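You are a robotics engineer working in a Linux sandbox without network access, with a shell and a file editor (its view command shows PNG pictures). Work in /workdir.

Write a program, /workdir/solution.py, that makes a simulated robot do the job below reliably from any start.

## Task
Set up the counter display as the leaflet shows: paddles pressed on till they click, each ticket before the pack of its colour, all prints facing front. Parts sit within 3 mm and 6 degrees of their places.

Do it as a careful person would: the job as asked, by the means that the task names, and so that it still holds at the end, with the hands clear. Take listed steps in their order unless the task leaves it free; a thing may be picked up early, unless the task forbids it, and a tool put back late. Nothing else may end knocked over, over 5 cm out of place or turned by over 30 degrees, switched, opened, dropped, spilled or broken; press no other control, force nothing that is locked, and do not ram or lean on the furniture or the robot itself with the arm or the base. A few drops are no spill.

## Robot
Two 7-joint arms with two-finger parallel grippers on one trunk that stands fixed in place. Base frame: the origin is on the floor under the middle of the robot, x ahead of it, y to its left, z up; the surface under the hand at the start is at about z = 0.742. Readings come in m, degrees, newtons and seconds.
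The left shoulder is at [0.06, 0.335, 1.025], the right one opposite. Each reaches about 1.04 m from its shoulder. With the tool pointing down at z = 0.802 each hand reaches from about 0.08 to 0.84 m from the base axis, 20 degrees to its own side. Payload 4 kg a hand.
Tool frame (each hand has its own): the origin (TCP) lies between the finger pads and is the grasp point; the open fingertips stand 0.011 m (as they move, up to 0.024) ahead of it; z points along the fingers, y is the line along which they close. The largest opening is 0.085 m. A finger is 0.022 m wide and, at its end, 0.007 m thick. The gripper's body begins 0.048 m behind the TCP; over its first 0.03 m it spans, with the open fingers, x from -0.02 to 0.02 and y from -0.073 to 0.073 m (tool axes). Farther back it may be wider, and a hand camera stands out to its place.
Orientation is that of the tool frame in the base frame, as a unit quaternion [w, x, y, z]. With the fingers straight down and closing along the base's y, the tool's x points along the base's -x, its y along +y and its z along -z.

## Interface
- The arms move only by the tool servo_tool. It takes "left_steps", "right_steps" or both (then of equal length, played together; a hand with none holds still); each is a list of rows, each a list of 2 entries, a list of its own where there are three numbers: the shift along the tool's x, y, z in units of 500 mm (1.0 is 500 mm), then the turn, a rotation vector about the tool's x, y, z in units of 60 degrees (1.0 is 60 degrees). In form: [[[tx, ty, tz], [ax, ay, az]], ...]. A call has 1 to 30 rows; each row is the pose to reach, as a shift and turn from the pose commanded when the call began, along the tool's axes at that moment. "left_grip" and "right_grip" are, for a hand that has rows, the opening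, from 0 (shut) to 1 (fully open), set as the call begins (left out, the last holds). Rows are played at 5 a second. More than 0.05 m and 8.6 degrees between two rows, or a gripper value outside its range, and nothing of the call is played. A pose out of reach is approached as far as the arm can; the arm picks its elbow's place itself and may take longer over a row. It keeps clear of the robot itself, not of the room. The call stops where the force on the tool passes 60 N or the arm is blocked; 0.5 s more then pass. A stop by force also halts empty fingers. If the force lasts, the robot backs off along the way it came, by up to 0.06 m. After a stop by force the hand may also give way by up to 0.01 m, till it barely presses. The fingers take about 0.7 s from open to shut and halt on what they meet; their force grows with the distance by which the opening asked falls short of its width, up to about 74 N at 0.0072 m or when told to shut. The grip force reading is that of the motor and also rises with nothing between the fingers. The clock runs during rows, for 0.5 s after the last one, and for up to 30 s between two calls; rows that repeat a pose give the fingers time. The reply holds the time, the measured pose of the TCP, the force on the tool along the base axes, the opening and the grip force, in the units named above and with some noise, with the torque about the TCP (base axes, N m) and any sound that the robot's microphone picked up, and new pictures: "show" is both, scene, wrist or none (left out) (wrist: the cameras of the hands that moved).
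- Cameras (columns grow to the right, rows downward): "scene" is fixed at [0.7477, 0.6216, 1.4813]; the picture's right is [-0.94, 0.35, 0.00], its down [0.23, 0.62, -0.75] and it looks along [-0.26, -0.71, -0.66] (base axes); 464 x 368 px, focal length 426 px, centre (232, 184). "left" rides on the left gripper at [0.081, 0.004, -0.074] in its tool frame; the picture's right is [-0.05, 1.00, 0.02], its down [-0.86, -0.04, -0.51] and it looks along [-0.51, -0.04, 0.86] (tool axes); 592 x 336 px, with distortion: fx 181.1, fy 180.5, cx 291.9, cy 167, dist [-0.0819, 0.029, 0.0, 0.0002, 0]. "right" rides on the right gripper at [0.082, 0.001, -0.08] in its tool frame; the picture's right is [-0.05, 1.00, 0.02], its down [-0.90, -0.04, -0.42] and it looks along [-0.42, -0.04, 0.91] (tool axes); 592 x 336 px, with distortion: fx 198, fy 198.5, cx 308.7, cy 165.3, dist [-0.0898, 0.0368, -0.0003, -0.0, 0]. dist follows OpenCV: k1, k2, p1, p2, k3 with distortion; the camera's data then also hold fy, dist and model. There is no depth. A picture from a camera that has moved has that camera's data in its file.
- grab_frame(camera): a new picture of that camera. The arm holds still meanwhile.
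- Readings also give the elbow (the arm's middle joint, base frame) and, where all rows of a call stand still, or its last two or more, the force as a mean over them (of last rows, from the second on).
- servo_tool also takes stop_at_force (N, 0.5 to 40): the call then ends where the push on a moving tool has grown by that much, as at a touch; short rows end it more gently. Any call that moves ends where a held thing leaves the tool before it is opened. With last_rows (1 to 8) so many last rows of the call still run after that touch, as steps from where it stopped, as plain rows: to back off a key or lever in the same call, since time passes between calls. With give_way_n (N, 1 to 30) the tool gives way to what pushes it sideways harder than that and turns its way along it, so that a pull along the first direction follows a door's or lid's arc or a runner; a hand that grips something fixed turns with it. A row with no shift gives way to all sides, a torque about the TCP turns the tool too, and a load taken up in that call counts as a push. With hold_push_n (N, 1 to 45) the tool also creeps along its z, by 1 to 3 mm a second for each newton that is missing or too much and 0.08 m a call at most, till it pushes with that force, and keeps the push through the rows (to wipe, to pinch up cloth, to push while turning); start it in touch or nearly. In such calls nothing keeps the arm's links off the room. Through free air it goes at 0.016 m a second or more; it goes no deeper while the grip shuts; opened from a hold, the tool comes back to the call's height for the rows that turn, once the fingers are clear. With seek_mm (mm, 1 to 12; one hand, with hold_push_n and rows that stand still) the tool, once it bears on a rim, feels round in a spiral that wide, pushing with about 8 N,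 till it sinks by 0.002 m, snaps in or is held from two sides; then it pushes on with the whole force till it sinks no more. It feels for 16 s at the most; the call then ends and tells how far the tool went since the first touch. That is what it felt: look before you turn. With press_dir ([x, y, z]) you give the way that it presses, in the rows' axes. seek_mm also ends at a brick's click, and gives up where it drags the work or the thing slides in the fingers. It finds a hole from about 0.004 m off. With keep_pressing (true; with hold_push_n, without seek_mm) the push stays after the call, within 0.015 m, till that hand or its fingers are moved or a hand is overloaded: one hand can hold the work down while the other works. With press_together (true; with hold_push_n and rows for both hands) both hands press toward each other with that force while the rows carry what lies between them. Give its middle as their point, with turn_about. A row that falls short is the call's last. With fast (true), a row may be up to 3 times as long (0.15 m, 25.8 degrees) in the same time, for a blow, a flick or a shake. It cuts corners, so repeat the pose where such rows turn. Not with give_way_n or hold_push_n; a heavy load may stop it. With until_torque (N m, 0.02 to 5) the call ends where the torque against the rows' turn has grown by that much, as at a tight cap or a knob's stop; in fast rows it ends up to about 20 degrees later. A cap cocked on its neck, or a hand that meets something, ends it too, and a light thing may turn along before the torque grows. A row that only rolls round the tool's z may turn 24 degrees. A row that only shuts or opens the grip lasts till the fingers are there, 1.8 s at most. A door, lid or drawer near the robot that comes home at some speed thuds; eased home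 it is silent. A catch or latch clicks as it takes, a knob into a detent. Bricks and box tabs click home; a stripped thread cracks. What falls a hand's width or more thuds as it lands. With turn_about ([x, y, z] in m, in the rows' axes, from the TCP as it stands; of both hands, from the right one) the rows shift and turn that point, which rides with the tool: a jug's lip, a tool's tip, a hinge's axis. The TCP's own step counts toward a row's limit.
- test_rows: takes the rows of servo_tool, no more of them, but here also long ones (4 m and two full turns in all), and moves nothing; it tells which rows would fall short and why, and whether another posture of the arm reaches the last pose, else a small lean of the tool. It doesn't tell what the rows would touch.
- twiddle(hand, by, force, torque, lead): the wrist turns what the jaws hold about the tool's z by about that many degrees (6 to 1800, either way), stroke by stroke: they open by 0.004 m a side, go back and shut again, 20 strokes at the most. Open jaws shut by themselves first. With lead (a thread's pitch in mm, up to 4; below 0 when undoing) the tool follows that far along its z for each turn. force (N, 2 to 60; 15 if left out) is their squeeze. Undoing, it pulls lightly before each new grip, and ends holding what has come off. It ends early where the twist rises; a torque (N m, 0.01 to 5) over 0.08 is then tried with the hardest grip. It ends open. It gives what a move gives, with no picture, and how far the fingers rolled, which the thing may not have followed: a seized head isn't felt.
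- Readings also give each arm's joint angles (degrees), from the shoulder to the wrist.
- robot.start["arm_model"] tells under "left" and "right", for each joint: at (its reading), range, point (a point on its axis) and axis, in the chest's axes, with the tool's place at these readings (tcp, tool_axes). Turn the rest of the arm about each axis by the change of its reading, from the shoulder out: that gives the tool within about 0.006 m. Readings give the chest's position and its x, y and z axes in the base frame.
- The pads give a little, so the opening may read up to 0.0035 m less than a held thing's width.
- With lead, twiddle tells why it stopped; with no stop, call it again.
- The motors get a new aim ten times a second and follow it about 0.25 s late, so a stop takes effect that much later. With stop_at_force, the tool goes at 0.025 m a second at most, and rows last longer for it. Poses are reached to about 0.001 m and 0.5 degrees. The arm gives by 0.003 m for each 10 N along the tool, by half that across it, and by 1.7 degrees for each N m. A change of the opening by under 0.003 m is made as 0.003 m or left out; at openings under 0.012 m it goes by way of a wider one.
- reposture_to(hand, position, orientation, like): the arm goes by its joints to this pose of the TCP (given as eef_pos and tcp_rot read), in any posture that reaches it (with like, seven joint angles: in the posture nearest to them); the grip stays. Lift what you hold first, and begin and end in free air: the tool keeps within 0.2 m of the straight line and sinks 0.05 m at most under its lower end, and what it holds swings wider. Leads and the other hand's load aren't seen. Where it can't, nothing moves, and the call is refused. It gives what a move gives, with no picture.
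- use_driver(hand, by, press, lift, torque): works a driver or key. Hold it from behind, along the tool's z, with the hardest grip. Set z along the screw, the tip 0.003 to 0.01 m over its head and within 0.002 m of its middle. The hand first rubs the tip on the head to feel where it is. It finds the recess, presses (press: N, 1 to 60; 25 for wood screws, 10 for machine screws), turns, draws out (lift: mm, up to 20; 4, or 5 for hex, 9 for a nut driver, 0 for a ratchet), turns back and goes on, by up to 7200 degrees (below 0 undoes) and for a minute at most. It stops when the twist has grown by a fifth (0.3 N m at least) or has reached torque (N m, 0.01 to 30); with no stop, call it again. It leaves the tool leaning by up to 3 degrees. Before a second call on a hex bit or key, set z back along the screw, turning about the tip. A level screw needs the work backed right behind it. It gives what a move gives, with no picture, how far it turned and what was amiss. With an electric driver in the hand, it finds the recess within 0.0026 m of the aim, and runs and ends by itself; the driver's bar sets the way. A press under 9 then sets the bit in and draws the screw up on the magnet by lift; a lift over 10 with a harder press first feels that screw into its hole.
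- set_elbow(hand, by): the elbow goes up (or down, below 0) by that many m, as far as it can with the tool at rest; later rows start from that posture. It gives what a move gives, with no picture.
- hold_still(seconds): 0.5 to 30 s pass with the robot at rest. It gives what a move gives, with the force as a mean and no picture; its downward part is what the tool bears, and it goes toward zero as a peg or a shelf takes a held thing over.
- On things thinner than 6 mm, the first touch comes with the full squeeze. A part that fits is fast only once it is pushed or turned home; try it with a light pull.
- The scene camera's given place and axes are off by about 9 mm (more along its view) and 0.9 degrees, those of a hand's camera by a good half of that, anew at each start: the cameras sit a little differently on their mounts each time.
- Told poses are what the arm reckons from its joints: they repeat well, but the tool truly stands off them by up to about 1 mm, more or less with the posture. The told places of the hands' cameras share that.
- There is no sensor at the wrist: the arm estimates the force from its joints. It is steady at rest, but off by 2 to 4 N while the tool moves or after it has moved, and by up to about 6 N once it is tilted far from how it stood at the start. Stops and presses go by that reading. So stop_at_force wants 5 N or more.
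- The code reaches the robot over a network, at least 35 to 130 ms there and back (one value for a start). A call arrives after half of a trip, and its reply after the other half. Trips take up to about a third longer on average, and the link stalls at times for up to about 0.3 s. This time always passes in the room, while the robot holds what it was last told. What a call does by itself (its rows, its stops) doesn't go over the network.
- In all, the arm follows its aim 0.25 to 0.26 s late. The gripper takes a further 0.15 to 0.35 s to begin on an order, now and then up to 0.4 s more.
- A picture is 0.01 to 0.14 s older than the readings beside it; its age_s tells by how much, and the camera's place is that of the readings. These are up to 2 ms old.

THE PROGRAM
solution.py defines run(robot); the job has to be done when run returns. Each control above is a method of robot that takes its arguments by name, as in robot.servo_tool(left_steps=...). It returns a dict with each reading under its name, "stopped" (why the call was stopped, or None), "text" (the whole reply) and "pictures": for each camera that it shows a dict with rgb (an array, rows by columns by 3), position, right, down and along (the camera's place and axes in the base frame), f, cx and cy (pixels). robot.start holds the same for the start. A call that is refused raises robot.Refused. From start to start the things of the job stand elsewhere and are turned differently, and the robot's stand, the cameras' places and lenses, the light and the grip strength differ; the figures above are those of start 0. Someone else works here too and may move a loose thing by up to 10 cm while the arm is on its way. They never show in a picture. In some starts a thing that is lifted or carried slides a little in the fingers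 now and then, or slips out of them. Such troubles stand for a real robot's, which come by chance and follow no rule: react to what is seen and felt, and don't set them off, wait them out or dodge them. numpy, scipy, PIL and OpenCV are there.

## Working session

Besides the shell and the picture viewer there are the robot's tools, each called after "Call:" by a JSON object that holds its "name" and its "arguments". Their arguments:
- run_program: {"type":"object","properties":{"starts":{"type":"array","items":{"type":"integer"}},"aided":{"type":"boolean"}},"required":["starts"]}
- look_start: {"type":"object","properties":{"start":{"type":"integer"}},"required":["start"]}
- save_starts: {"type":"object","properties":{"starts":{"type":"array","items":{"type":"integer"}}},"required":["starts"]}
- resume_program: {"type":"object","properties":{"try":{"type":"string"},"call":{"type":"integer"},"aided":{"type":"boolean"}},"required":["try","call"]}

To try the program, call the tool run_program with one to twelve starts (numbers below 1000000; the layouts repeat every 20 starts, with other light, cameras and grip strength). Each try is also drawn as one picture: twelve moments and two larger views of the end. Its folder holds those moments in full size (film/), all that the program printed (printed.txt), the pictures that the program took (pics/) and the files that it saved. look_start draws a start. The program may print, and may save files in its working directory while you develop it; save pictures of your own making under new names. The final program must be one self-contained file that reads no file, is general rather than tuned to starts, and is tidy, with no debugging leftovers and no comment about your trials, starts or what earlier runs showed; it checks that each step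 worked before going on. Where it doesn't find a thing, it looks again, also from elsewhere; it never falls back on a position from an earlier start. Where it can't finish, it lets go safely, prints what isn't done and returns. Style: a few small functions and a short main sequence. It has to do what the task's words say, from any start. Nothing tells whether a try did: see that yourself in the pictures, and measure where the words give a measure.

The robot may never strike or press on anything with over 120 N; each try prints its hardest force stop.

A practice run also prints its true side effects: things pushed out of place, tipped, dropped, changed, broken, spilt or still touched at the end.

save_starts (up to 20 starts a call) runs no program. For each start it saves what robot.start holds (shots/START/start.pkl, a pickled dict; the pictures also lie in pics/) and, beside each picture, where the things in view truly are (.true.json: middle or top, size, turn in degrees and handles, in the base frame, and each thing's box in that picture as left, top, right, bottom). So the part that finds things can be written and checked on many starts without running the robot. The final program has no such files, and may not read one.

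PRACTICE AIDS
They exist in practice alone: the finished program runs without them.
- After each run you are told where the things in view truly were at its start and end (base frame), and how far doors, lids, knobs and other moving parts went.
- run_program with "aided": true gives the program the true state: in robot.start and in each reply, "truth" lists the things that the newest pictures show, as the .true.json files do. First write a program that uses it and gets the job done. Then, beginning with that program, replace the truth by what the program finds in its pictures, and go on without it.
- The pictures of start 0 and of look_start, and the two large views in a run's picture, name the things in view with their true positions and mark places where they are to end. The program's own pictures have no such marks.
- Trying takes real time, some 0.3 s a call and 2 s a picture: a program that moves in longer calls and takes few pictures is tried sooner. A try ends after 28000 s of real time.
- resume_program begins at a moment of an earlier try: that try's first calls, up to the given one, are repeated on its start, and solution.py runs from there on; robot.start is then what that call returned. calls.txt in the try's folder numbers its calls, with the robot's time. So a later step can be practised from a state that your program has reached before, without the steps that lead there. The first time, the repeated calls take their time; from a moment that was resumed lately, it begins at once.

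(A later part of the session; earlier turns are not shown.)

View /workdir/pics/m.png

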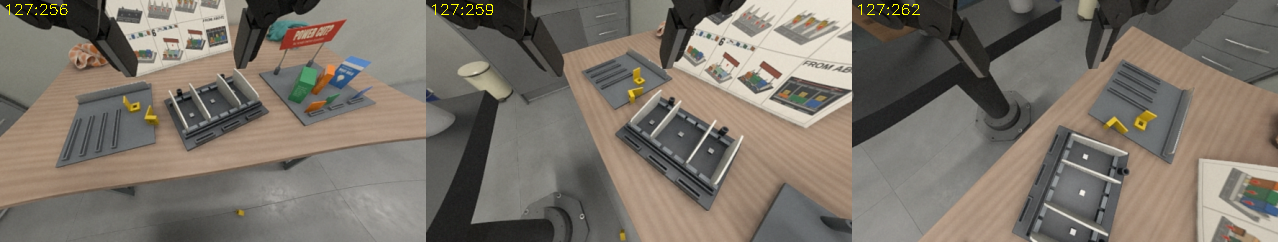

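```bash
cd /workdir && ls && wc -l src/*.py && cat src/a_geometry.py src/b_models.py
```

```text
cal
dev.py
ed.py
lg.sh
mk.sh
mkdrop.py
mock.py
old
pics
recal.py
rp.py
runs
sh.py
shots
sl.py
solution.py
src
src_v1
src_v2
src_v3
src_v4
src_v5
src_v6
st.py
start0
t10.py
t11.py
t12.py
t13.py
t14.py
t15.py
t16.py
t17.py
t3.py
t4.py
t5.py
t6.py
t7.py
t8.py
t9.py
tr.py
  173 src/a_geometry.py
  103 src/b_models.py
  140 src/c_vision.py
  105 src/d_search.py
  174 src/e_arm.py
  181 src/f_bench.py
  184 src/g_survey.py
  112 src/g_tumbled.py
  124 src/h_setup.py
  202 src/i_plan.py
   99 src/j_watch.py
  228 src/k_handle.py
   31 src/xdev.py
 1856 total
"""Sets up the counter display: dividers, paddles, fence, packs, tickets and header sign."""
import heapq
import itertools
from collections import Counter, namedtuple
from dataclasses import dataclass, replace
from functools import cached_property, lru_cache, partial
from operator import itemgetter

import cv2
import numpy as np
from numpy.linalg import inv, norm
from scipy.optimize import least_squares
from scipy.spatial import ConvexHull
from scipy.spatial.transform import Rotation

MM = 0.001
DEG = np.pi / 180
first = itemgetter(0)


# ---------------------------------------------------------------- poses (4 x 4 matrices)

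def pose(position=(0, 0, 0), rotation=None):
    matrix = np.eye(4)
    matrix[:3, 3] = position
    if rotation is not None:
        matrix[:3, :3] = rotation
    return matrix


def shift(x=0.0, y=0.0, z=0.0):
    return pose((x, y, z))


def turn(axis, degrees):
    return twist(np.eye(6)[3 + "xyz".index(axis)] * degrees * DEG)


def twist(six):
    """The pose given by a shift and a rotation vector."""
    return pose(six[:3], cv2.Rodrigues(np.array(six[3:6], float))[0])


def rotvec(matrix):
    return Rotation.from_matrix(matrix[:3, :3]).as_rotvec()


def apply(matrix, points):
    return np.asarray(points) @ matrix[:3, :3].T + matrix[:3, 3]


def heading(matrix):
    return np.arctan2(matrix[1, 0], matrix[0, 0]) / DEG


def apart(a, b):
    """Distance (m) and angle (degrees) between two poses."""
    return norm(a[:3, 3] - b[:3, 3]), norm(rotvec(inv(a) @ b)) / DEG


def unit(vectors):
    return vectors / (norm(vectors, axis=-1, keepdims=True) + 1e-12)


DOWN = turn("y", 180)
QUARTER_TURNS = [pose(rotation=rotation) for rotation in
                 sorted(Rotation.create_group("O").as_matrix().round(), key=np.trace, reverse=True)]


# ---------------------------------------------------------------- shapes

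def box(xs, ys, zs):
    return np.array(list(itertools.product(xs, ys, zs)), float)


def span(middle, size):
    return middle - size / 2, middle + size / 2


def rod(x, y, radius, zs):
    angles = np.arange(16) * np.pi / 8
    return np.array([(x + radius * np.cos(a), y + radius * np.sin(a), z) for a in angles for z in zs])


def walls(outer_x, outer_y, inner_x, inner_y, zs):
    """Four boxes round a rectangular hole."""
    return ([box(outer_x, ys, zs) for ys in zip(outer_y, inner_y)]
            + [box(xs, inner_y, zs) for xs in zip(outer_x, inner_x)])


def hull_edges(hull):
    """Each edge's two ends and the normals of its two faces."""
    for face, neighbours in enumerate(hull.neighbors):
        for corner, other in enumerate(neighbours):
            one, two = hull.equations[[face, other], :3]
            if other > face and one @ two < 0.9999:
                yield *hull.points[np.delete(hull.simplices[face], corner)], one, two


class Shape:
    """A union of convex solids, with sample points along the edges that can show."""

    def __init__(self, solids, scale, step=2.5 * MM):
        self.scale, self.solids = scale, [np.asarray(solid, float) * scale for solid in solids]
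        self.corners = np.vstack(self.solids)
        self.low, self.high = self.corners.min(0), self.corners.max(0)
        self.middle, self.size = (self.low + self.high) / 2, self.high - self.low
        hulls = [ConvexHull(solid) for solid in self.solids]
        self.planes = [np.unique(hull.equations.round(7), axis=0) for hull in hulls]
        self.edges = np.array([edge for hull in hulls for edge in hull_edges(hull)])
        counts = np.maximum(1, (norm(self.edges[:, 1] - self.edges[:, 0], axis=1) / step).round().astype(int))
        samples = np.array([(a + (b - a) * (k + 0.5) / count, (b - a) / count, one, two)
                            for (a, b, one, two), count in zip(self.edges, counts) for k in range(count)])
        point, _, one, two = samples.transpose(1, 0, 2)
        past_one = self.distance(point + 0.2 * MM * (one - 0.5 * two)) < 0
        past_two = self.distance(point + 0.2 * MM * (two - 0.5 * one)) < 0
        past_both = self.distance(point + 0.2 * MM * (one + two)) < 0
        shows = np.where(past_both, past_one != past_two, past_one == past_two)
        self.points, self.tangents, self.one, self.two = samples[shows].transpose(1, 0, 2)

    @cached_property
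    def filling(self):
        """Points spread evenly through the shape's inside."""
        points = self.low + self.size * (np.outer(np.arange(2000), (0.8191725, 0.6710436, 0.5497005)) % 1)
        return points[self.distance(points) < -MM][:100]

    @cached_property
    def long_edges(self):
        """The ends of the longer sharp edges, and the normals of the faces that meet there."""
        a, b, one, two = self.edges.transpose(1, 0, 2)
        edges = self.edges[(norm(b - a, axis=1) > 0.02) & ((one * two).sum(1) < 0.8)]
        return edges[:, :2], edges[:, 2:]

    @cached_property
    def turns(self):
        """The turns that leave the first solid much as it was, beginning with no turn."""
        size = np.ptp(self.solids[0], axis=0)
        middle = self.solids[0].min(0) + size / 2
        return [shift(*middle) @ rotation @ shift(*-middle) for rotation in QUARTER_TURNS
                if np.allclose(abs(apply(rotation, size)), size, rtol=0.13)]

    def distance(self, points):
        """A lower bound of each point's distance from the shape; below zero inside."""
        return np.min([(points @ p[:, :3].T + p[:, 3]).max(-1) for p in self.planes], axis=0)

    def hides(self, eye, points):
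        """Which of the points the shape hides from the eye."""
        rays = eye - points
        hidden = np.zeros(len(points), bool)
        near = np.flatnonzero(norm(np.cross(unit(rays), self.middle - points), axis=1) < norm(self.size) / 2)
        for planes in self.planes if len(near) else ():
            start = planes[:, :3] @ points[near].T + planes[:, 3:] + 0.03 * MM
            rate = planes[:, :3] @ rays[near].T + 1e-12
            crossing = -start / rate
            hidden[near] |= (np.where(rate < 0, crossing, 0).max(0, initial=0)
                             < np.where(rate > 0, crossing, 1).min(0, initial=1))
        return hidden


def clearance(ones, others, enough=0.06):
    """The least distance between two lists of (shape, pose), up to enough."""
    least = enough
    for (a, at_a), (b, at_b) in itertools.product(ones, others):
        if norm(apply(at_a, a.middle) - apply(at_b, b.middle)) - (norm(a.size) + norm(b.size)) / 2 < least:
            relative = inv(at_a) @ at_b
            for shape, points in ((a, apply(relative, b.points)), (b, apply(inv(relative), a.points))):
                near = points[(abs(points - shape.middle) - shape.size / 2).max(1) < least]
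                least = min(least, shape.distance(near).min()) if len(near) else least
    return least


def lowest(bodies):
    return min(apply(place, shape.corners)[:, 2].min() for shape, place in bodies)


# ---------------------------------------------------------------- the kit and the hand, in mm
# Each part stands on z = 0 and is gripped along y; its front is -y. The kit's scale is measured.

PACKS = {"orange": (55, 20, 82), "green": (86, 40, 78), "blue": (54, 48, 85)}
SLOT_PITCH, FIRST_SLOT = 32, -112
DIVIDER_Y, FENCE_Y, TICKET_Y, SIGN_Y, PACK_FRONT_Y = 4.7, -65.8, -91.8, 87.1, -47.0
DECK_HEIGHT, BOARD_HEIGHT, HOLDER_HEIGHT = 11.5, 8, 10
POSTS = (-80, 80)
TOOTH_COLOUR = (0.93, 1, 1.05)
PACK_PRINTS = ((-1, 1, 0.87, 1, 1), (-1, 0.7, 0.6, 0.85, 0.3), (-1, 0.45, 0.2, 0.5, 0.5),
               (1, 0.75, 0.5, 0.87, 0.2), (1, 0.62, 0.08, 0.39, 1))
TICKET_PRINTS = (-1, 0.84, 0.31, 0.7, 1), (-1, 0.76, 0.76, 0.92, 0.2)
SIGN_PRINTS = (-1, 0.68, 0.4, 0.85, 0.6), (-1, 0.55, 0.15, 0.3, 0.25)


@dataclass(eq=False)
class Kind:
    name: str
    colour: str
    solids: list
    grips: list         # (closing axis, point between the pads, width)
    guide: float        # height of what guides it into its seat
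    prints: tuple = ()  # (face: -1 front or 1 back; width, bottom and top as shares of the face; paleness)
    is_soft: bool = False


def pack(colour):
    width, depth, height = PACKS[colour]
    along_x, along_z = (14 - width / 2, 0, width / 2 - 14), (14, height / 2 - 12, height / 2 + 12, height - 14)
    grips = [(axis, (0, 0, z), size) for axis, size in (("y", depth), ("x", width)) for z in along_z]
    grips += [(axis, (x, 0, height / 2), size) for axis, size in (("y", depth), ("z", height)) for x in along_x]
    return Kind(f"{colour} pack", colour, [box(span(0, width), span(0, depth), (0, height))], grips, 52, PACK_PRINTS, True)


def ticket(colour):
    grips = [("y", (0, 0, 35), 3.2), ("y", (0, 0, 9), 3.2), ("x", (0, 0, 16), 46), ("z", (0, 0, 22), 44)]
    return Kind(f"{colour} ticket", colour, [box((-23, 23), (-1.6, 1.6), (0, 44))], grips, 14, TICKET_PRINTS)


DIVIDER = Kind("divider", "white",
               [[(x, y, z) for y in (-2, 2) for x, z in
                 ((-64, 0), (64, 0), (64, 56), (30.5, 56), (-57, 40.2), (-61.5, 37), (-64, 32))]],
               [("y", (x, 0, z), 4) for x, z in ((0, 39), (22, 43), (48, 44), (-22, 35), (-48, 20), (0, 12), (48, 12))]
               + [("z", (44, 0, 28), 56)], 16)
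PADDLE = Kind("paddle", "yellow",
              [box((-15, 15), (-2, 2), (0, 50))] + walls((-15, 15), (2, 30), span(0, 12.6), span(16, 12.6), (0, 12)),
              [("y", (0, 0, 36), 4), ("y", (0, 14, 6), 32), ("x", (0, 0, 36), 30), ("x", (0, 14, 6), 30)], 10)
FENCE = Kind("fence", "white", [np.r_[box((-120, 120), (-2, 2), (0, 32.5)), box((-116.5, 116.5), (-2, 2), [36])]],
             [(axis, (x, 0, 18), width) for axis, width in (("y", 4), ("z", 36)) for x in (0, -45, 45, -90, 90)], 16)
SIGN = Kind("sign", "red", [box((-110, 110), (-2, 2), (100, 162))] + [rod(x, 0, 3.7, (0, 100)) for x in POSTS],
            [("y", (x, 0, 142), 4) for x in (0, -45, 45, -90, 90)] + [("x", (x, 0, 72), 7.4) for x in POSTS]
            + [("z", (x, 0, 131), 62) for x in (0, -45, 45)],
            28, SIGN_PRINTS)
LEAFLET_FACE = shift(z=3 * MM) @ turn("x", -30)
LEAFLET = Shape([apply(LEAFLET_FACE, box((-210, 210), (0, 1), (0, 300)) * MM)], 1, 6 * MM)
PLAN_PANEL = (105, 198), (38, 62)


def lanes(order):
    """For packs in this order: the dividers' x, and each lane's colour, middle x and stud y."""
    widths = [SLOT_PITCH * np.ceil(PACKS[colour][0] / SLOT_PITCH) for colour in order]
    borders = FIRST_SLOT + np.cumsum([0] + widths)
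    return borders, [(colour, border + width / 2, PACKS[colour][1] - 27.75)
                     for colour, border, width in zip(order, borders, widths)]


def base_solids(order=()):
    slots = [span(FIRST_SLOT + SLOT_PITCH * k, 7.2) for k in range(8)]
    teeth = np.r_[-124.6, np.ravel(slots), 124.6].reshape(-1, 2)
    solids = [box((-134.5, 134.5), (-99.7, 99.7), (-9, 0))]
    solids += [box(xs, ys, (0, 15.4)) for xs in teeth for ys in ((-58.6, -48.8), (58.2, 68))]
    solids += walls(span(0, 251.5), (-72.3, -58.6), span(0, 242.4), span(FENCE_Y, 6.5), (0, 14.6))
    solids += [rod(x, SIGN_Y, 8.85, (0, 28.1)) for x in POSTS]
    for _, x, stud_y in lanes(order)[1]:
        solids += walls(span(x, 55.6), span(TICKET_Y, 11.9), span(x, 49), span(TICKET_Y, 5.8), (0, 13.4))
        solids.append(box(span(x, 11.2), span(stud_y, 11.2), (0, 8.8)))
    return solids


def fingertip(gap):
    """How far the fingertips stand ahead of the TCP at this opening."""
    return np.sqrt(0.0575 ** 2 - (gap / 2 - 0.0057) ** 2) - 0.033


@lru_cache(None)
def hand_shape(gap):
    """Fingers, palm, camera and wrist in the tool's frame."""
    y, z = gap / 2 / MM, fingertip(gap) / MM
    finger = [box((-11, 11), (y, y + 7.5), (z - 38, z)),
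              np.r_[box((-8, 8), (y + 6, y + 9), [z - 14]), box((-8, 8), (y + 2, y + 14), (z - 38, z - 20))],
              np.r_[box((-19.5, 19.5), (y + 1, y + 14), [z - 39]), box((-19.5, 19.5), (6, 20), [-78])],
              np.r_[box((-14, 14), (y + 14, y + 31), [z - 45]), box((-14, 14), (45, 70), [-72 - y / 3])]]
    body = [box((-32, 32), (-40, 40), (-140, -63)), box((-65, 70), (-50, 50), (-310, -125))]
    return Shape(finger + [solid * (1, -1, 1) for solid in finger] + body, MM, 8 * MM)


CAMERA_HOUSING = Shape([box((55, 112), (-30, 30), (-115, -60)), box((40, 112), (-48, 48), (-210, -115))], MM, 8 * MM)


def hand_bodies(tool, gap):
    return [(hand_shape(round(gap, 3)), tool), (CAMERA_HOUSING, tool)]
```

```bash
cd /workdir && cat src/c_vision.py src/d_search.py
```

```text
# ---------------------------------------------------------------- pictures and model fitting

HUES = {"red": (0, 17), "orange": (21, 11), "yellow": (48, 14), "green": (138, 28), "blue": (216, 18)}


def colour_map(rgb, grey, colour):
    if colour not in HUES:
        return np.clip(0.6 * np.log((rgb / grey).min(2) + 0.05) + 0.45, 0, 1)
    hue, saturation, value = cv2.split(cv2.cvtColor(rgb / grey, cv2.COLOR_RGB2HSV))
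    saturation += 0.15 * np.clip((rgb[..., :2].min(2) - 240) / 10, 0, 1)
    middle, width = HUES[colour]
    pale = 0.2 if colour in ("green", "blue") else 0.45
    return (np.clip(3 - 2 * abs((hue - middle + 180) % 360 - 180) / width, 0, 1)
            * np.clip((saturation - pale) / 0.15, 0, 1) * np.clip(value / 0.15 - 1, 0, 1))


class View:
    """One picture of a hand camera, with what is needed to project into it."""

    def __init__(self, arm, picture, other_hand=()):
        self.arm, self.lens, self.other_hand, self.maps = arm, picture, other_hand, {}
        self.rgb = cv2.GaussianBlur(np.asarray(picture["rgb"], np.float32), (0, 0), 0.5)
        axes = np.column_stack([picture[key] for key in ("right", "down", "along")])
        self.told = pose(picture["position"], Rotation.from_matrix(axes).as_matrix())
        self.tool, self.hand = arm.tool, hand_shape(round(arm.gap, 3))

    @property
    def camera(self):
        return self.told @ self.arm.mount_error

    def pixels(self, points):
        """Pixels of points given in the camera's frame."""
        depth = np.maximum(points[..., 2], 0.01)
        x, y = points[..., 0] / depth, points[..., 1] / depth
        k1, k2, p1, p2, k3 = self.lens.get("dist", np.zeros(5))
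        r2 = np.minimum(x * x + y * y, 2.2)
        gain = 1 + r2 * (k1 + r2 * (k2 + r2 * k3))
        u = x * gain + 2 * p1 * x * y + p2 * (r2 + 2 * x * x)
        v = y * gain + 2 * p2 * x * y + p1 * (r2 + 2 * y * y)
        lens = self.lens
        return np.stack([lens["f"] * u + lens["cx"], lens.get("fy", lens["f"]) * v + lens["cy"]], -1)

    def frames(self, points, margin=4):
        """Which of the points (camera frame) fall within the picture."""
        pixels = self.pixels(points)
        inside = (pixels > margin) & (pixels < np.array(self.rgb.shape[1::-1]) - 1 - margin)
        return inside.all(-1) & (norm(points[..., :2], axis=-1) < 1.45 * points[..., 2])

    def sees(self, points, blockers=()):
        """Which of the points (camera frame) neither the hands nor the blockers (shape, pose) hide."""
        seen = self.frames(points)
        for shape, place in [(self.hand, self.tool), *self.other_hand, *blockers]:
            into = inv(place) @ self.camera
            seen[seen] = ~shape.hides(into[:3, 3], apply(into, points[seen]))
        return seen

    def values(self, image, points, blockers=()):
        """The image's values at points in the room; NaN where they do not show."""
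        local = apply(inv(self.camera), points)
        values = sample(image, self.pixels(local)[None])[0]
        values[~self.sees(local, blockers)] = np.nan
        return values

    def shades(self, points, colour, blockers=()):
        return self.values(self.colour_map(colour), points, blockers)

    def colour_map(self, colour):
        """How much each pixel looks like the colour, from 0 to 1."""
        key = colour, *self.arm.grey
        if key not in self.maps:
            self.maps[key] = colour_map(self.rgb, self.arm.grey, colour)
        return self.maps[key]

    def edges(self, shape, relative, blockers):
        """Indices of the shape's edge samples that show, at this pose in the camera's frame."""
        eye = inv(relative)[:3, 3]
        rays = eye - shape.points
        one, two = (rays * shape.one).sum(1) > 0, (rays * shape.two).sum(1) > 0
        sharp = (shape.one * shape.two).sum(1) < 0.8
        index = np.flatnonzero((one != two) | (one & sharp))
        index = index[self.sees(apply(relative, shape.points[index]), blockers)]
        return index[~shape.hides(eye, shape.points[index])]

    def match(self, shape, relative, index, reach):
        """Seek a picture edge within reach pixels across each sample: pixel, normal, offset, strength, length."""
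        points = apply(relative, shape.points[index])
        pixels = self.pixels(points)
        along = self.pixels(points + shape.tangents[index] @ relative[:3, :3].T) - pixels
        length, along = norm(along, axis=1), unit(along)
        normal = along[:, ::-1] * (1, -1)
        steps = np.arange(-reach - 1, reach + 1.1, 0.5)
        line = pixels[:, None] + steps[:, None] * normal[:, None]
        profile = sum(sample(self.rgb, line + side * along[:, None]) for side in (-1.2, 0, 1.2)) / 3
        slope = norm(profile[:, 2:] - profile[:, :-2], axis=2)
        before, peak, after = slope[:, :-2], slope[:, 1:-1], slope[:, 2:]
        offsets = steps[2:-2] + 0.25 * (after - before) / np.maximum(2 * peak - before - after, 1e-6)
        peak = peak * ((peak >= before) & (peak > after) & (peak > 3.5))
        best = np.arange(len(index)), np.argmax(np.sqrt(peak) * np.exp(-(steps[2:-2] / reach) ** 2), 1)
        return pixels, normal, np.where(peak[best] > 0, offsets[best], reach), peak[best], length


def sample(image, pixels):
    """The image's values at a 2-D array of pixels."""
    if not pixels.size:
        return np.zeros(pixels.shape[:-1] + image.shape[2:])
    return cv2.remap(image, pixels.astype(np.float32), None, cv2.INTER_CUBIC, borderMode=cv2.BORDER_REPLICATE)


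def fit(sights, relatives, spread, reaches):
    """Adjust parameters until the model's edges lie on those of the pictures.

    sights lists (view, shape, blockers); relatives(x) gives each shape's pose in its camera's frame;
    spread is how far each parameter is expected to be from zero.
    Returns the parameters and the share of the visible edges that the pictures bear out.
    """
    spread = np.asarray(spread, float)
    x = np.zeros(len(spread))
    for reach in reaches:
        now = np.array(relatives(x))
        rates = np.array([np.array(relatives(x + step)) - now for step in np.diag(spread) * 1e-3]) * 1e3
        rows = []
        for k, (view, shape, blockers) in enumerate(sights):
            index = view.edges(shape, now[k], blockers)
            pixels, normal, *found = view.match(shape, now[k], index, reach)
            points = apply(now[k], shape.points[index])
            pull = ((view.pixels(points + 1e-5 * np.eye(3)[:, None]) - pixels) * normal).sum(2).T * 1e5
            lever = pull[:, :, None] * np.c_[shape.points[index], np.ones(len(index))][:, None]
            rows.append((lever.reshape(-1, 12) @ rates[:, k, :3].reshape(-1, 12).T, *found))
        jacobian, offset, strength, length = map(np.concatenate, zip(*rows))
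        trust = np.minimum(length / 3, 1) * np.minimum(strength / 25, 1)
        step = np.zeros(len(x))
        for width in np.geomspace(reach / 2, max(0.3, reach / 8), 5):
            weight = trust / (width ** 2 + (offset - jacobian @ step) ** 2)
            step = np.linalg.solve((jacobian.T * weight) @ jacobian + 4 * np.eye(len(x)),
                                   jacobian.T @ (weight * offset) - 4 * x / spread)
        x = x + step * spread
    agrees = (strength > 0) & (abs(offset - jacobian @ step) < 0.7)
    return x, length @ agrees / (length.sum() + 20)


# ---------------------------------------------------------------- searching the counter


class Layers:
    """Level slices through a region, each holding what the views agree on there: colour and edge direction."""

    def __init__(self, views, colour, low, high, cell):
        self.cell, self.slices = cell, {}
        self.grid = np.stack(np.meshgrid(*(np.arange(a, b, cell) for a, b in zip(low[:2], high[:2]))), -1)
        self.images = [(view, np.dstack([view.rgb, view.colour_map(colour)])) for view in views]

    def at(self, height):
        level = round(height / (2 * MM))
        if level not in self.slices:
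            self.slices[level] = self.slice(level * 2 * MM)
        return self.slices[level]

    def slice(self, height):
        size = self.grid.shape[1::-1]
        coarse = cv2.resize(self.grid, (size[0] // 4, size[1] // 4))
        points = np.dstack([coarse, np.full(coarse.shape[:2], height)])
        total, count = np.zeros((*self.grid.shape[:2], 3), np.float32), np.float32(0.7)
        for view, image in self.images:
            local = apply(inv(view.camera), points)
            seen = view.sees(local.reshape(-1, 3)).reshape(coarse.shape[:2]) & (norm(local, axis=2) < 0.6)
            if seen.any():
                flat = sample(image, cv2.resize(view.pixels(local), size))
                dx, dy = (cv2.Sobel(flat[..., :3], -1, *way) / 8 for way in ((1, 0), (0, 1)))
                xx, yy, xy = (np.einsum("ijk,ijk->ij", a, b) for a, b in ((dx, dx), (dy, dy), (dx, dy)))
                weight = cv2.resize(seen.astype(np.float32), size)[..., None] ** 2
                total += weight * np.dstack([flat[..., 3], (xx - yy) / (xx + yy + 100), 2 * xy / (xx + yy + 100)])
                count = count + weight
        return cv2.GaussianBlur(total / count, (0, 0), 0.5).transpose(2, 0, 1).copy()


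def top_outline(shape, rest):
    """Points round the upward faces of a shape resting so, and their level outward directions."""
    one, two = shape.one @ rest[:3, :3].T, shape.two @ rest[:3, :3].T
    points = apply(rest, shape.points)
    open_above = ~shape.hides(9 * rest[2, :3], shape.points + 0.3 * MM * (shape.one + shape.two))
    index = np.flatnonzero(((one[:, 2] > 0.35) != (two[:, 2] > 0.35)) & open_above)
    outward = unit(np.where(one[:, 2:] > 0.35, two, one)[:, :2])
    sides = np.unique(np.where(one[:, 2:] > 0.35, shape.two, shape.one)[index].round(), axis=0, return_inverse=True)[1]
    groups = [index[sides.ravel() == side] for side in np.unique(sides)]
    index = np.concatenate([group[np.linspace(0, len(group) - 0.01, np.clip(len(group), 7, 24)).astype(int)]
                            for group in groups])
    return points[index], outward[index]


def scan(layers, shape, rest, floor, yaws, colour_weight):
    """Slide and turn the resting shape over the region; the likeliest (score, pose) of each turn."""
    outline, outward = top_outline(shape, rest)
    border = int(norm(outline[:, :2], axis=1).max() / layers.cell) + 4
    rows, columns = np.array(layers.grid.shape[:2]) - 2 * border
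    found = []
    for yaw in yaws:
        spin = turn("z", yaw)
        score = np.zeros((rows, columns), np.float32)
        for point, (nx, ny) in zip(apply(spin, outline), outward @ spin[:2, :2].T):
            layer = layers.at(floor + point[2])
            terms = ((0, -1.3, colour_weight), (0, 2, -colour_weight), (1, 0, nx * nx - ny * ny), (2, 0, 2 * nx * ny))
            for channel, out, weight in terms:
                column = border + round(point[0] / layers.cell + nx * out)
                row = border + round(point[1] / layers.cell + ny * out)
                cv2.scaleAdd(layer[channel, row:row + rows, column:column + columns], float(weight), score, score)
        for _ in range(4):
            _, best, _, (column, row) = cv2.minMaxLoc(score)
            cv2.circle(score, (column, row), round(0.012 / layers.cell), -99, -1)
            found.append((best / len(outline), shift(*layers.grid[row + border, column + border], floor) @ spin @ rest))
    return found


def distinct(scored, count, distance=0.012, angle=25):
    """The best-scored poses that differ from each other."""
    kept = []
    for _, place in sorted(scored, key=first, reverse=True):
        if not any(norm(place[:3, 3] - other[:3, 3]) < distance and apart(place, other)[1] < angle for other in kept):
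            kept.append(place)
            if len(kept) == count:
                break
    return kept


def refine(views, shape, place, spread, reaches, blockers=(), pivot=None):
    """The pose near the given one that fits the views best, and its support. spread: mm and degrees, own axes."""
    pivot = shape.middle if pivot is None else pivot

    def moved(x):
        return place @ shift(*pivot) @ twist(x) @ shift(*-pivot)

    into = np.array([inv(view.camera) for view in views])
    x, support = fit([(view, shape, blockers) for view in views], lambda x: into @ moved(x),
                     np.multiply(spread, [MM] * 3 + [DEG] * 3), reaches)
    return moved(x), support


def spot_base(view, shape, middle, radius, yaws):
    """The base's pose as this one view shows it, and its support."""
    layers = Layers([view], "white", middle - radius - 0.19, middle + radius + 0.19, 2.5 * MM)
    scored = [entry for rise in (-0.024, -0.012, 0, 0.012, 0.024)
              for entry in scan(layers, shape, np.eye(4), middle[2] + rise, yaws, 0)]
    fits = [refine([view], shape, place, (5, 5, 10, 1, 1, 3), (5, 4, 3, 2, 2)) for place in distinct(scored, 6, 0.008, 5)]
    return max(fits, key=lambda entry: entry[1])
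```

```bash
cd /workdir && cat src/e_arm.py src/f_bench.py
```

```text
# ---------------------------------------------------------------- the arms

UPPER_ARM, FOREARM, WRIST_TO_TCP, FULL_OPENING = 0.4208, 0.3144, 0.3095, 0.085
TRUNK_FRONT = 0.16


class Trouble(Exception):
    """A step did not work out."""


class Arm:
    def __init__(self, robot, side):
        self.robot, self.side = robot, side
        self.outward = 1 if side == "left" else -1
        self.parking = shift(0.43, 0.64 * self.outward, 1.02) @ turn("z", -90 * self.outward) @ DOWN
        self.part, self.held, self.empty_gap, self.sounds = None, None, 0, ""
        self.read(robot.start)
        model = robot.start["arm_model"][side]
        self.shoulder = np.add(robot.start["chest position"], model["point"][1])
        self.limits = np.array(model["range"])
        frame, self.signs = np.eye(4), []
        for name, axis, angle in zip("zyzyzyz", model["axis"], model["at"]):
            self.signs.append(np.sign(frame[:3, "xyz".index(name)] @ axis))
            frame = frame @ turn(name, self.signs[-1] * angle)
        self.flange = frame[:3, :3].T @ np.array(model["tool_axes"]).T
        self.mount_error, self.grey = np.eye(4), np.full(3, 110, np.float32)
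        self.mount = inv(self.tool) @ View(self, robot.start["pictures"][side]).told

    def call(self, control, **arguments):
        try:
            return self.read(getattr(self.robot, control)(**arguments))
        except self.robot.Refused as refusal:
            raise Trouble(f"a move of the {self.side} arm was refused: {refusal}") from refusal

    def read(self, reply):
        rotation = Rotation.from_quat(np.roll(reply[f"{self.side}_tcp_rot"], -1)).as_matrix()
        self.tool = pose(reply[f"{self.side}_eef_pos"], rotation)
        self.gap = float(np.clip(reply[f"{self.side}_finger_gap"], 0, FULL_OPENING))
        self.sounds += str(reply.get("heard") or "")
        self.joints = np.array(reply[f"{self.side}_joint angles"])
        self.elbow = np.array(reply[f"{self.side}_elbow"])
        return reply

    def bodies(self, tool):
        """The hand and what it holds as (shape, pose), with the tool at this pose."""
        return hand_bodies(tool, self.gap) + ([(self.part.shape, tool @ self.held)] if self.part else [])

    def links(self, elbow, tool):
        """Points along the arm."""
        joints = self.shoulder, elbow, apply(tool, (0, 0, -WRIST_TO_TCP)), apply(tool, (0, 0, -0.12))
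        return np.vstack([np.linspace(a, b, 8) for a, b in zip(joints, joints[1:])])

    def posture(self, tool):
        """The least awkward way to reach a tool pose: (awkwardness, joint angles, elbow)."""
        wrist = apply(tool, (0, 0, -WRIST_TO_TCP))
        reach, way = norm(wrist - self.shoulder), unit(wrist - self.shoulder)
        if wrist[0] < TRUNK_FRONT or not 0.26 < reach < UPPER_ARM + FOREARM - 0.006:
            return np.inf, None, None
        along = (UPPER_ARM ** 2 - FOREARM ** 2 + reach ** 2) / (2 * reach)
        up = unit((0, 0, 1) - way * way[2])
        swivel = np.arange(-30, 71, 10)
        bend = np.outer(np.cos(swivel * DEG), up) + np.outer(np.sin(swivel * DEG), self.outward * np.cross(up, way))
        elbow = self.shoulder + along * way + np.sqrt(UPPER_ARM ** 2 - along ** 2) * bend
        upper, fore = unit(elbow - self.shoulder), unit(wrist - elbow)
        hinge = unit(np.cross(upper, fore))
        upper_frame, fore_frame = (np.stack([np.cross(hinge, link), hinge, link], -1) for link in (upper, fore))
        angles = np.c_[zyz(upper_frame), np.arccos((upper * fore).sum(1)) / DEG,
                       zyz(fore_frame.transpose(0, 2, 1) @ tool[:3, :3] @ self.flange.T)] * self.signs
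        room = self.room(angles)
        cost = (np.maximum(0, 1 - room / 35) ** 2).sum(1) * 4 + ((swivel - 5) / 50) ** 2
        cost[room.min(1) < 8] = np.inf
        best = np.argmin(cost)
        stretch, cramp = max(0, reach - 0.7), max(0, 0.35 - reach * norm(way[:2]))
        return cost[best] + 30 * stretch + 15 * cramp, angles[best], elbow[best]

    def room(self, angles):
        """How far each joint is from its limits, and the shoulder and wrist from being straight."""
        return np.concatenate([np.minimum(angles - self.limits[:, 0], self.limits[:, 1] - angles),
                               abs(angles[..., [1, 5]])], -1)

    @property
    def is_bent_back(self):
        """Whether the shoulder has swung over, which leaves its first joint little room."""
        return bool(self.joints[1] < -15)

    def follow(self, poses, **options):
        """Play the poses as the rows of one call; carry on if the load slips but stays in the hand."""
        steps = [inv(self.tool) @ tool for tool in between(self.tool, poses[0])[:-1] + poses]
        rows = [[(step[:3, 3] / 0.5).tolist(), (rotvec(step) / (60 * DEG)).tolist()] for step in steps]
        reply = self.call("servo_tool", **{f"{self.side}_steps": rows}, **options)
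        log(' ', self.side[0], len(poses), 't', reply['clock'], self.tool[:3, 3] * 1000, 'e', (self.tool - poses[-1])[:3, 3] * 1000, '%.1f' % apart(self.tool, poses[-1])[1], 'F', np.array(reply[self.side + '_contact_force']), 'gap %.1f' % (self.gap * 1000), reply[self.side + '_grip_force'], self.joints.round().astype(int), extra(reply))  # DEV
        if "left the tool" in (reply["stopped"] or "") or self.part and self.gap < self.empty_gap:
            self.feel_for_part()
            self.follow(poses[np.argmin([norm(tool - self.tool) for tool in poses]):], **options)

    def feel_for_part(self):
        """Let the fingers settle, and tell by their opening whether the part is still between them."""
        if self.part:
            self.part.last_seen = self.tool[:3, 3]
            self.call("hold_still", seconds=1.5)
            log('SLIP', self.part.kind.name, 'gap %.1f' % (self.gap * 1000), self.sounds[-12:])  # DEV
            if self.gap < self.empty_gap:
                self.lose_part()

    def lose_part(self):
        part, self.part = self.part, None
        raise Trouble(f"the {part.kind.name} is not in the hand")

    def is_at(self, tool, slack=1):
        distance, angle = apart(self.tool, tool)
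        return distance < 0.004 * slack and angle < 2 * slack

    def move(self, target, speed=0.1, **options):
        """Go straight to a target near by, in one call."""
        distance, angle = apart(self.tool, target)
        count = int(min(26, max(distance * 5 / speed, angle / 5))) + 1
        self.follow(between(self.tool, target, count) + [target], **options)

    def reach(self, target, speed=0.1):
        """Move to a target that has to be reached."""
        for _ in range(2):
            self.move(target, speed)
            if self.is_at(target):
                return
        raise Trouble(f"the {self.side} hand was held up")

    def grip(self, opening):
        self.follow([self.tool], **{f"{self.side}_grip": float(np.clip(opening / FULL_OPENING, 0, 1))})

    def reposture(self, tool):
        quaternion = np.roll(Rotation.from_matrix(tool[:3, :3]).as_quat(), 1)
        log('REPOSTURE', self.side, self.joints, self.posture(tool)[1])  # DEV
        if self.posture(tool)[1] is None:
            raise Trouble(f"the {self.side} arm cannot reach that far")
        self.call("reposture_to", hand=self.side, position=tool[:3, 3].tolist(), orientation=quaternion.tolist(),
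                  like=self.posture(tool)[1].tolist())

    def look(self, other_hand=()):
        return View(self, self.robot.grab_frame(camera=self.side)["pictures"][self.side], other_hand)

    def gaze(self, point, yaw, distance, pitch=0, drop=-0.15):
        """A tool pose whose camera looks at the point along this heading, leaning if the reach asks for it."""
        point, rotation = np.asarray(point), turn("z", yaw) @ turn("y", -pitch) @ DOWN
        tool = shift(*point - apply(rotation @ self.mount, (0, drop * distance, distance))) @ rotation
        axis = unit(np.cross(point - self.shoulder, (0, 0, 1)))
        leaning = {lean: twist(np.r_[point, axis * lean * DEG]) @ shift(*-point) @ tool for lean in range(-20, 41, 5)}
        return leaning[min(leaning, key=lambda lean: self.posture(leaning[lean])[0] + abs(lean) / 15)]

    def raised(self, tool, height):
        """The pose lifted until the hand and its load are above the height, and drawn in to stay within reach."""
        tool = shift(z=max(0, height - lowest(self.bodies(tool)))) @ tool
        wrist = apply(tool, (0, 0, -WRIST_TO_TCP)) - self.shoulder
        excess = norm(wrist[:2]) - np.sqrt(max(0.1, (UPPER_ARM + FOREARM - 0.012) ** 2 - wrist[2] ** 2))
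        return shift(*-max(0, excess) * unit(wrist[:2])) @ tool


def zyz(frames):
    """Euler angles (degrees) of a stack of rotations."""
    return np.c_[np.arctan2(frames[:, 1, 2], frames[:, 0, 2]), np.arccos(np.clip(frames[:, 2, 2], -1, 1)),
                 np.arctan2(frames[:, 2, 1], -frames[:, 2, 0])] / DEG


def between(start, end, count=None, long_way=False):
    """Evenly spaced poses after start up to end, rolling about the tool's axis the short or the long way round."""
    relative = inv(start) @ end
    swing = np.r_[0, 0, 0, unit(np.cross((0, 0, 1), relative[:3, 2])) * np.arccos(np.clip(relative[2, 2], -1, 1))]
    roll = heading(twist(-swing) @ relative)
    roll -= long_way * np.copysign(360, roll)
    way = (end - start)[:3, 3]
    count = count or int(max(norm(way) / 0.042, np.hypot(norm(swing) / DEG, roll) / 8)) + 1
    return [shift(*way * share) @ start @ twist(swing * share) @ turn("z", roll * share)
            for share in np.arange(1, count + 1) / count]


# ---------------------------------------------------------------- the counter, and moving over it

USUAL_SCALE = 0.96 * MM
CROSSING_HEIGHT, CARRYING_HEIGHT = 0.105, 0.064


@dataclass(eq=False)
class Seat:
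    kind: Kind
    goal: np.ndarray            # in the base's frame
    has_clicked: bool = False

    @property
    def goals(self):
        return [self.goal, self.goal @ turn("z", 180)] if self.kind is FENCE else [self.goal]


@dataclass(eq=False)
class Part:
    kind: Kind
    shape: Shape
    side: int                   # on which side of the base it is supplied
    place: np.ndarray = None    # None while it is held or lost
    last_seen: np.ndarray = None
    front_known: bool = False
    has_tumbled: bool = False
    seat: Seat = None
    searches: int = 0
    tried: tuple = ()           # grasps that have not brought it to its seat

    def stands_on_edge(self, place):
        return bool(self.shape.size[1] < 0.01 and place[2, 2] > 0.9)

    @cached_property
    def holder(self):
        """A slot of the kind that may hide a plate's foot."""
        return Shape([box(span(0, self.shape.size[0] / MM + 6), (-5, 5), (-1, 10))], MM, 50 * MM)


class Bench:
    """The robot, and what is known about the counter."""

    def __init__(self, robot):
        self.robot, self.arms = robot, [Arm(robot, "left"), Arm(robot, "right")]
        self.scale, self.base_shape = USUAL_SCALE, Shape(base_solids(), USUAL_SCALE)
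        self.base, self.leaflet, self.parts, self.seats = None, None, [], []
        self.concern = None     # the part being worked on

    @property
    def table(self):
        return self.base[2, 3] - DECK_HEIGHT * self.scale

    @property
    def floors(self):
        """The heights at which loose parts may stand."""
        return self.table + BOARD_HEIGHT * self.scale, self.table

    def other(self, arm):
        return self.arms[arm is self.arms[0]]

    def nearest_arm(self, point):
        return min(self.arms, key=lambda arm: norm(arm.shoulder - point))

    def move_base(self, place):
        for part in self.parts:
            if part.seat:
                part.place = place @ inv(self.base) @ part.place
        self.base = place

    def open_seats(self):
        """The seats that are empty, or whose paddle has yet to click, in the leaflet's order."""
        filled = [part.seat for part in self.parts]
        return [seat for seat in self.seats if seat not in filled or seat.kind is PADDLE and not seat.has_clicked]

    def note(self, part, place):
        """Record where a part is, and in which seat if any."""
        part.place, part.seat = place, None
        if place is not None:
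            part.last_seen, middle = apply(place, part.shape.middle), shift(*part.shape.middle)
            for seat in self.seats:
                for goal in seat.goals if seat.kind is part.kind else ():
                    distance, angle = apart(place @ middle, self.base @ goal @ middle)
                    if distance < (0.0028 if part.kind.is_soft else 0.005) and angle < 6:
                        part.seat = seat

    def board(self, side):
        """Roughly the middle of the board on this side."""
        return self.base[:3, 3] + (0, 0.31 * side, 0.02)

    def bodies(self, without=None):
        """Everything known to stand on the counter, as (shape, pose)."""
        things = [(self.base_shape, self.base), (LEAFLET, self.leaflet)]
        things += [(part.shape, part.place) for part in self.parts if part is not without]
        return [thing for thing in things if thing[1] is not None]

    def elbow_room(self, arm, tool):
        """How well the arm at this pose keeps clear of the other arm."""
        other, elbow = self.other(arm), arm.posture(tool)[2]
        links = arm.links(arm.elbow if elbow is None else elbow, tool)
        gaps = norm(links[:, None] - other.links(other.elbow, other.tool), axis=2)
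        return min(gaps.min() - 0.11, clearance(arm.bodies(tool), other.bodies(other.tool), 0.03))

    def is_clear(self, arm, tool, margin):
        return clearance(arm.bodies(tool), self.bodies(), margin) >= margin

    def safe_height(self, arm):
        """The least height at which to cross the counter: low with a load, high while a part may stand anywhere."""
        if self.base is None:
            return 0.97
        held = [arm.part for arm in self.arms]
        if not self.parts or any(part.place is None and part not in held for part in self.parts):
            return self.base[2, 3] + CROSSING_HEIGHT + 0.1
        return self.base[2, 3] + (CARRYING_HEIGHT if arm.part and not arm.part.kind.is_soft else CROSSING_HEIGHT)

    def route(self, arm, target):
        """Three legs of poses to the target (up, across, down), or None."""
        if arm.posture(target)[1] is None:
            return None
        room = min(0.015, self.elbow_room(arm, arm.tool) - 0.003)
        away = unit((arm.tool - self.other(arm).tool)[:2, 3])
        for height, aside in itertools.product(self.safe_height(arm) + np.r_[0, 0.012, 0.035:0.22:0.035], (0, 0.1)):
            start, end = arm.raised(arm.tool, height), arm.raised(target, height)
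            via = arm.raised(shift(*aside * away) @ start, height)
            across = min((between(via, end, None, way) for way in (False, True)), key=lambda way: wrist_jump(arm, way))
            up, across, down = between(arm.tool, start), between(start, via) * bool(aside) + across, between(end, target)
            if (all(self.elbow_room(arm, tool) >= room for tool in down + up + across)
                    and all(self.is_clear(arm, tool, 0.018) for tool in across)):
                return up, across, down
        return None

    def can_reach(self, arm, tool):
        return self.elbow_room(arm, tool) >= 0.03 and self.is_clear(arm, tool, 0.03) and bool(self.route(arm, tool))

    def swing(self, arm, target):
        """Take the hand by its joints, into an easy posture, to high above the target."""
        high = self.base[2, 3] + 0.24 if self.base is not None else 1.0
        arm.move(arm.raised(arm.tool, high), 0.15)
        arm.reposture(arm.raised(target, high))

    def travel(self, arm, target, make_way=True):
        """Take the hand to the target over everything in between; an idle other hand makes way if need be."""
        if arm.is_bent_back and not arm.part:
            self.swing(arm, arm.parking)
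        if arm.is_at(target):
            return
        legs, other = self.route(arm, target), self.other(arm)
        if legs is None and make_way and not other.part:
            self.travel(other, other.parking, make_way=False)
            legs = self.route(arm, target)
        if legs is None:
            raise Trouble(f"the {arm.side} hand has no free way")
        up, across, _ = legs
        if not arm.is_at(up[-1]):
            arm.move(up[-1])
        for done in range(0, len(across), 20):
            if not arm.is_at(across[-1]) and arm.is_at((up[-1:] + across)[done], slack=3):
                arm.follow(across[done:done + 20])
        if not arm.is_at(across[-1], slack=3) or arm.room(arm.joints)[:7].min() < 7:
            for tool in [arm.parking] * arm.is_bent_back + [target]:
                self.swing(arm, tool)
            arm.move(across[-1], 0.15)
        arm.reach(target)

    def open_hand(self, arm, opening=FULL_OPENING):
        """Set the opening of an empty hand, clear above everything."""
        if abs(arm.gap - opening) > MM:
            self.travel(arm, arm.raised(arm.tool, self.safe_height(arm)))
            arm.grip(opening)

    def park(self, arm):
        """Take the empty hand out of the way, to its own side."""
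        self.travel(arm, arm.parking)
        self.open_hand(arm)


def wrist_jump(arm, poses):
    """The largest change of the last joint between poses on a way; it is large where the way passes its stop."""
    angles = [arm.joints] + [arm.posture(tool)[1] for tool in poses[::-3][::-1]]
    return abs(np.diff([joints[6] for joints in angles if joints is not None])).max(initial=0) + len(poses)
```

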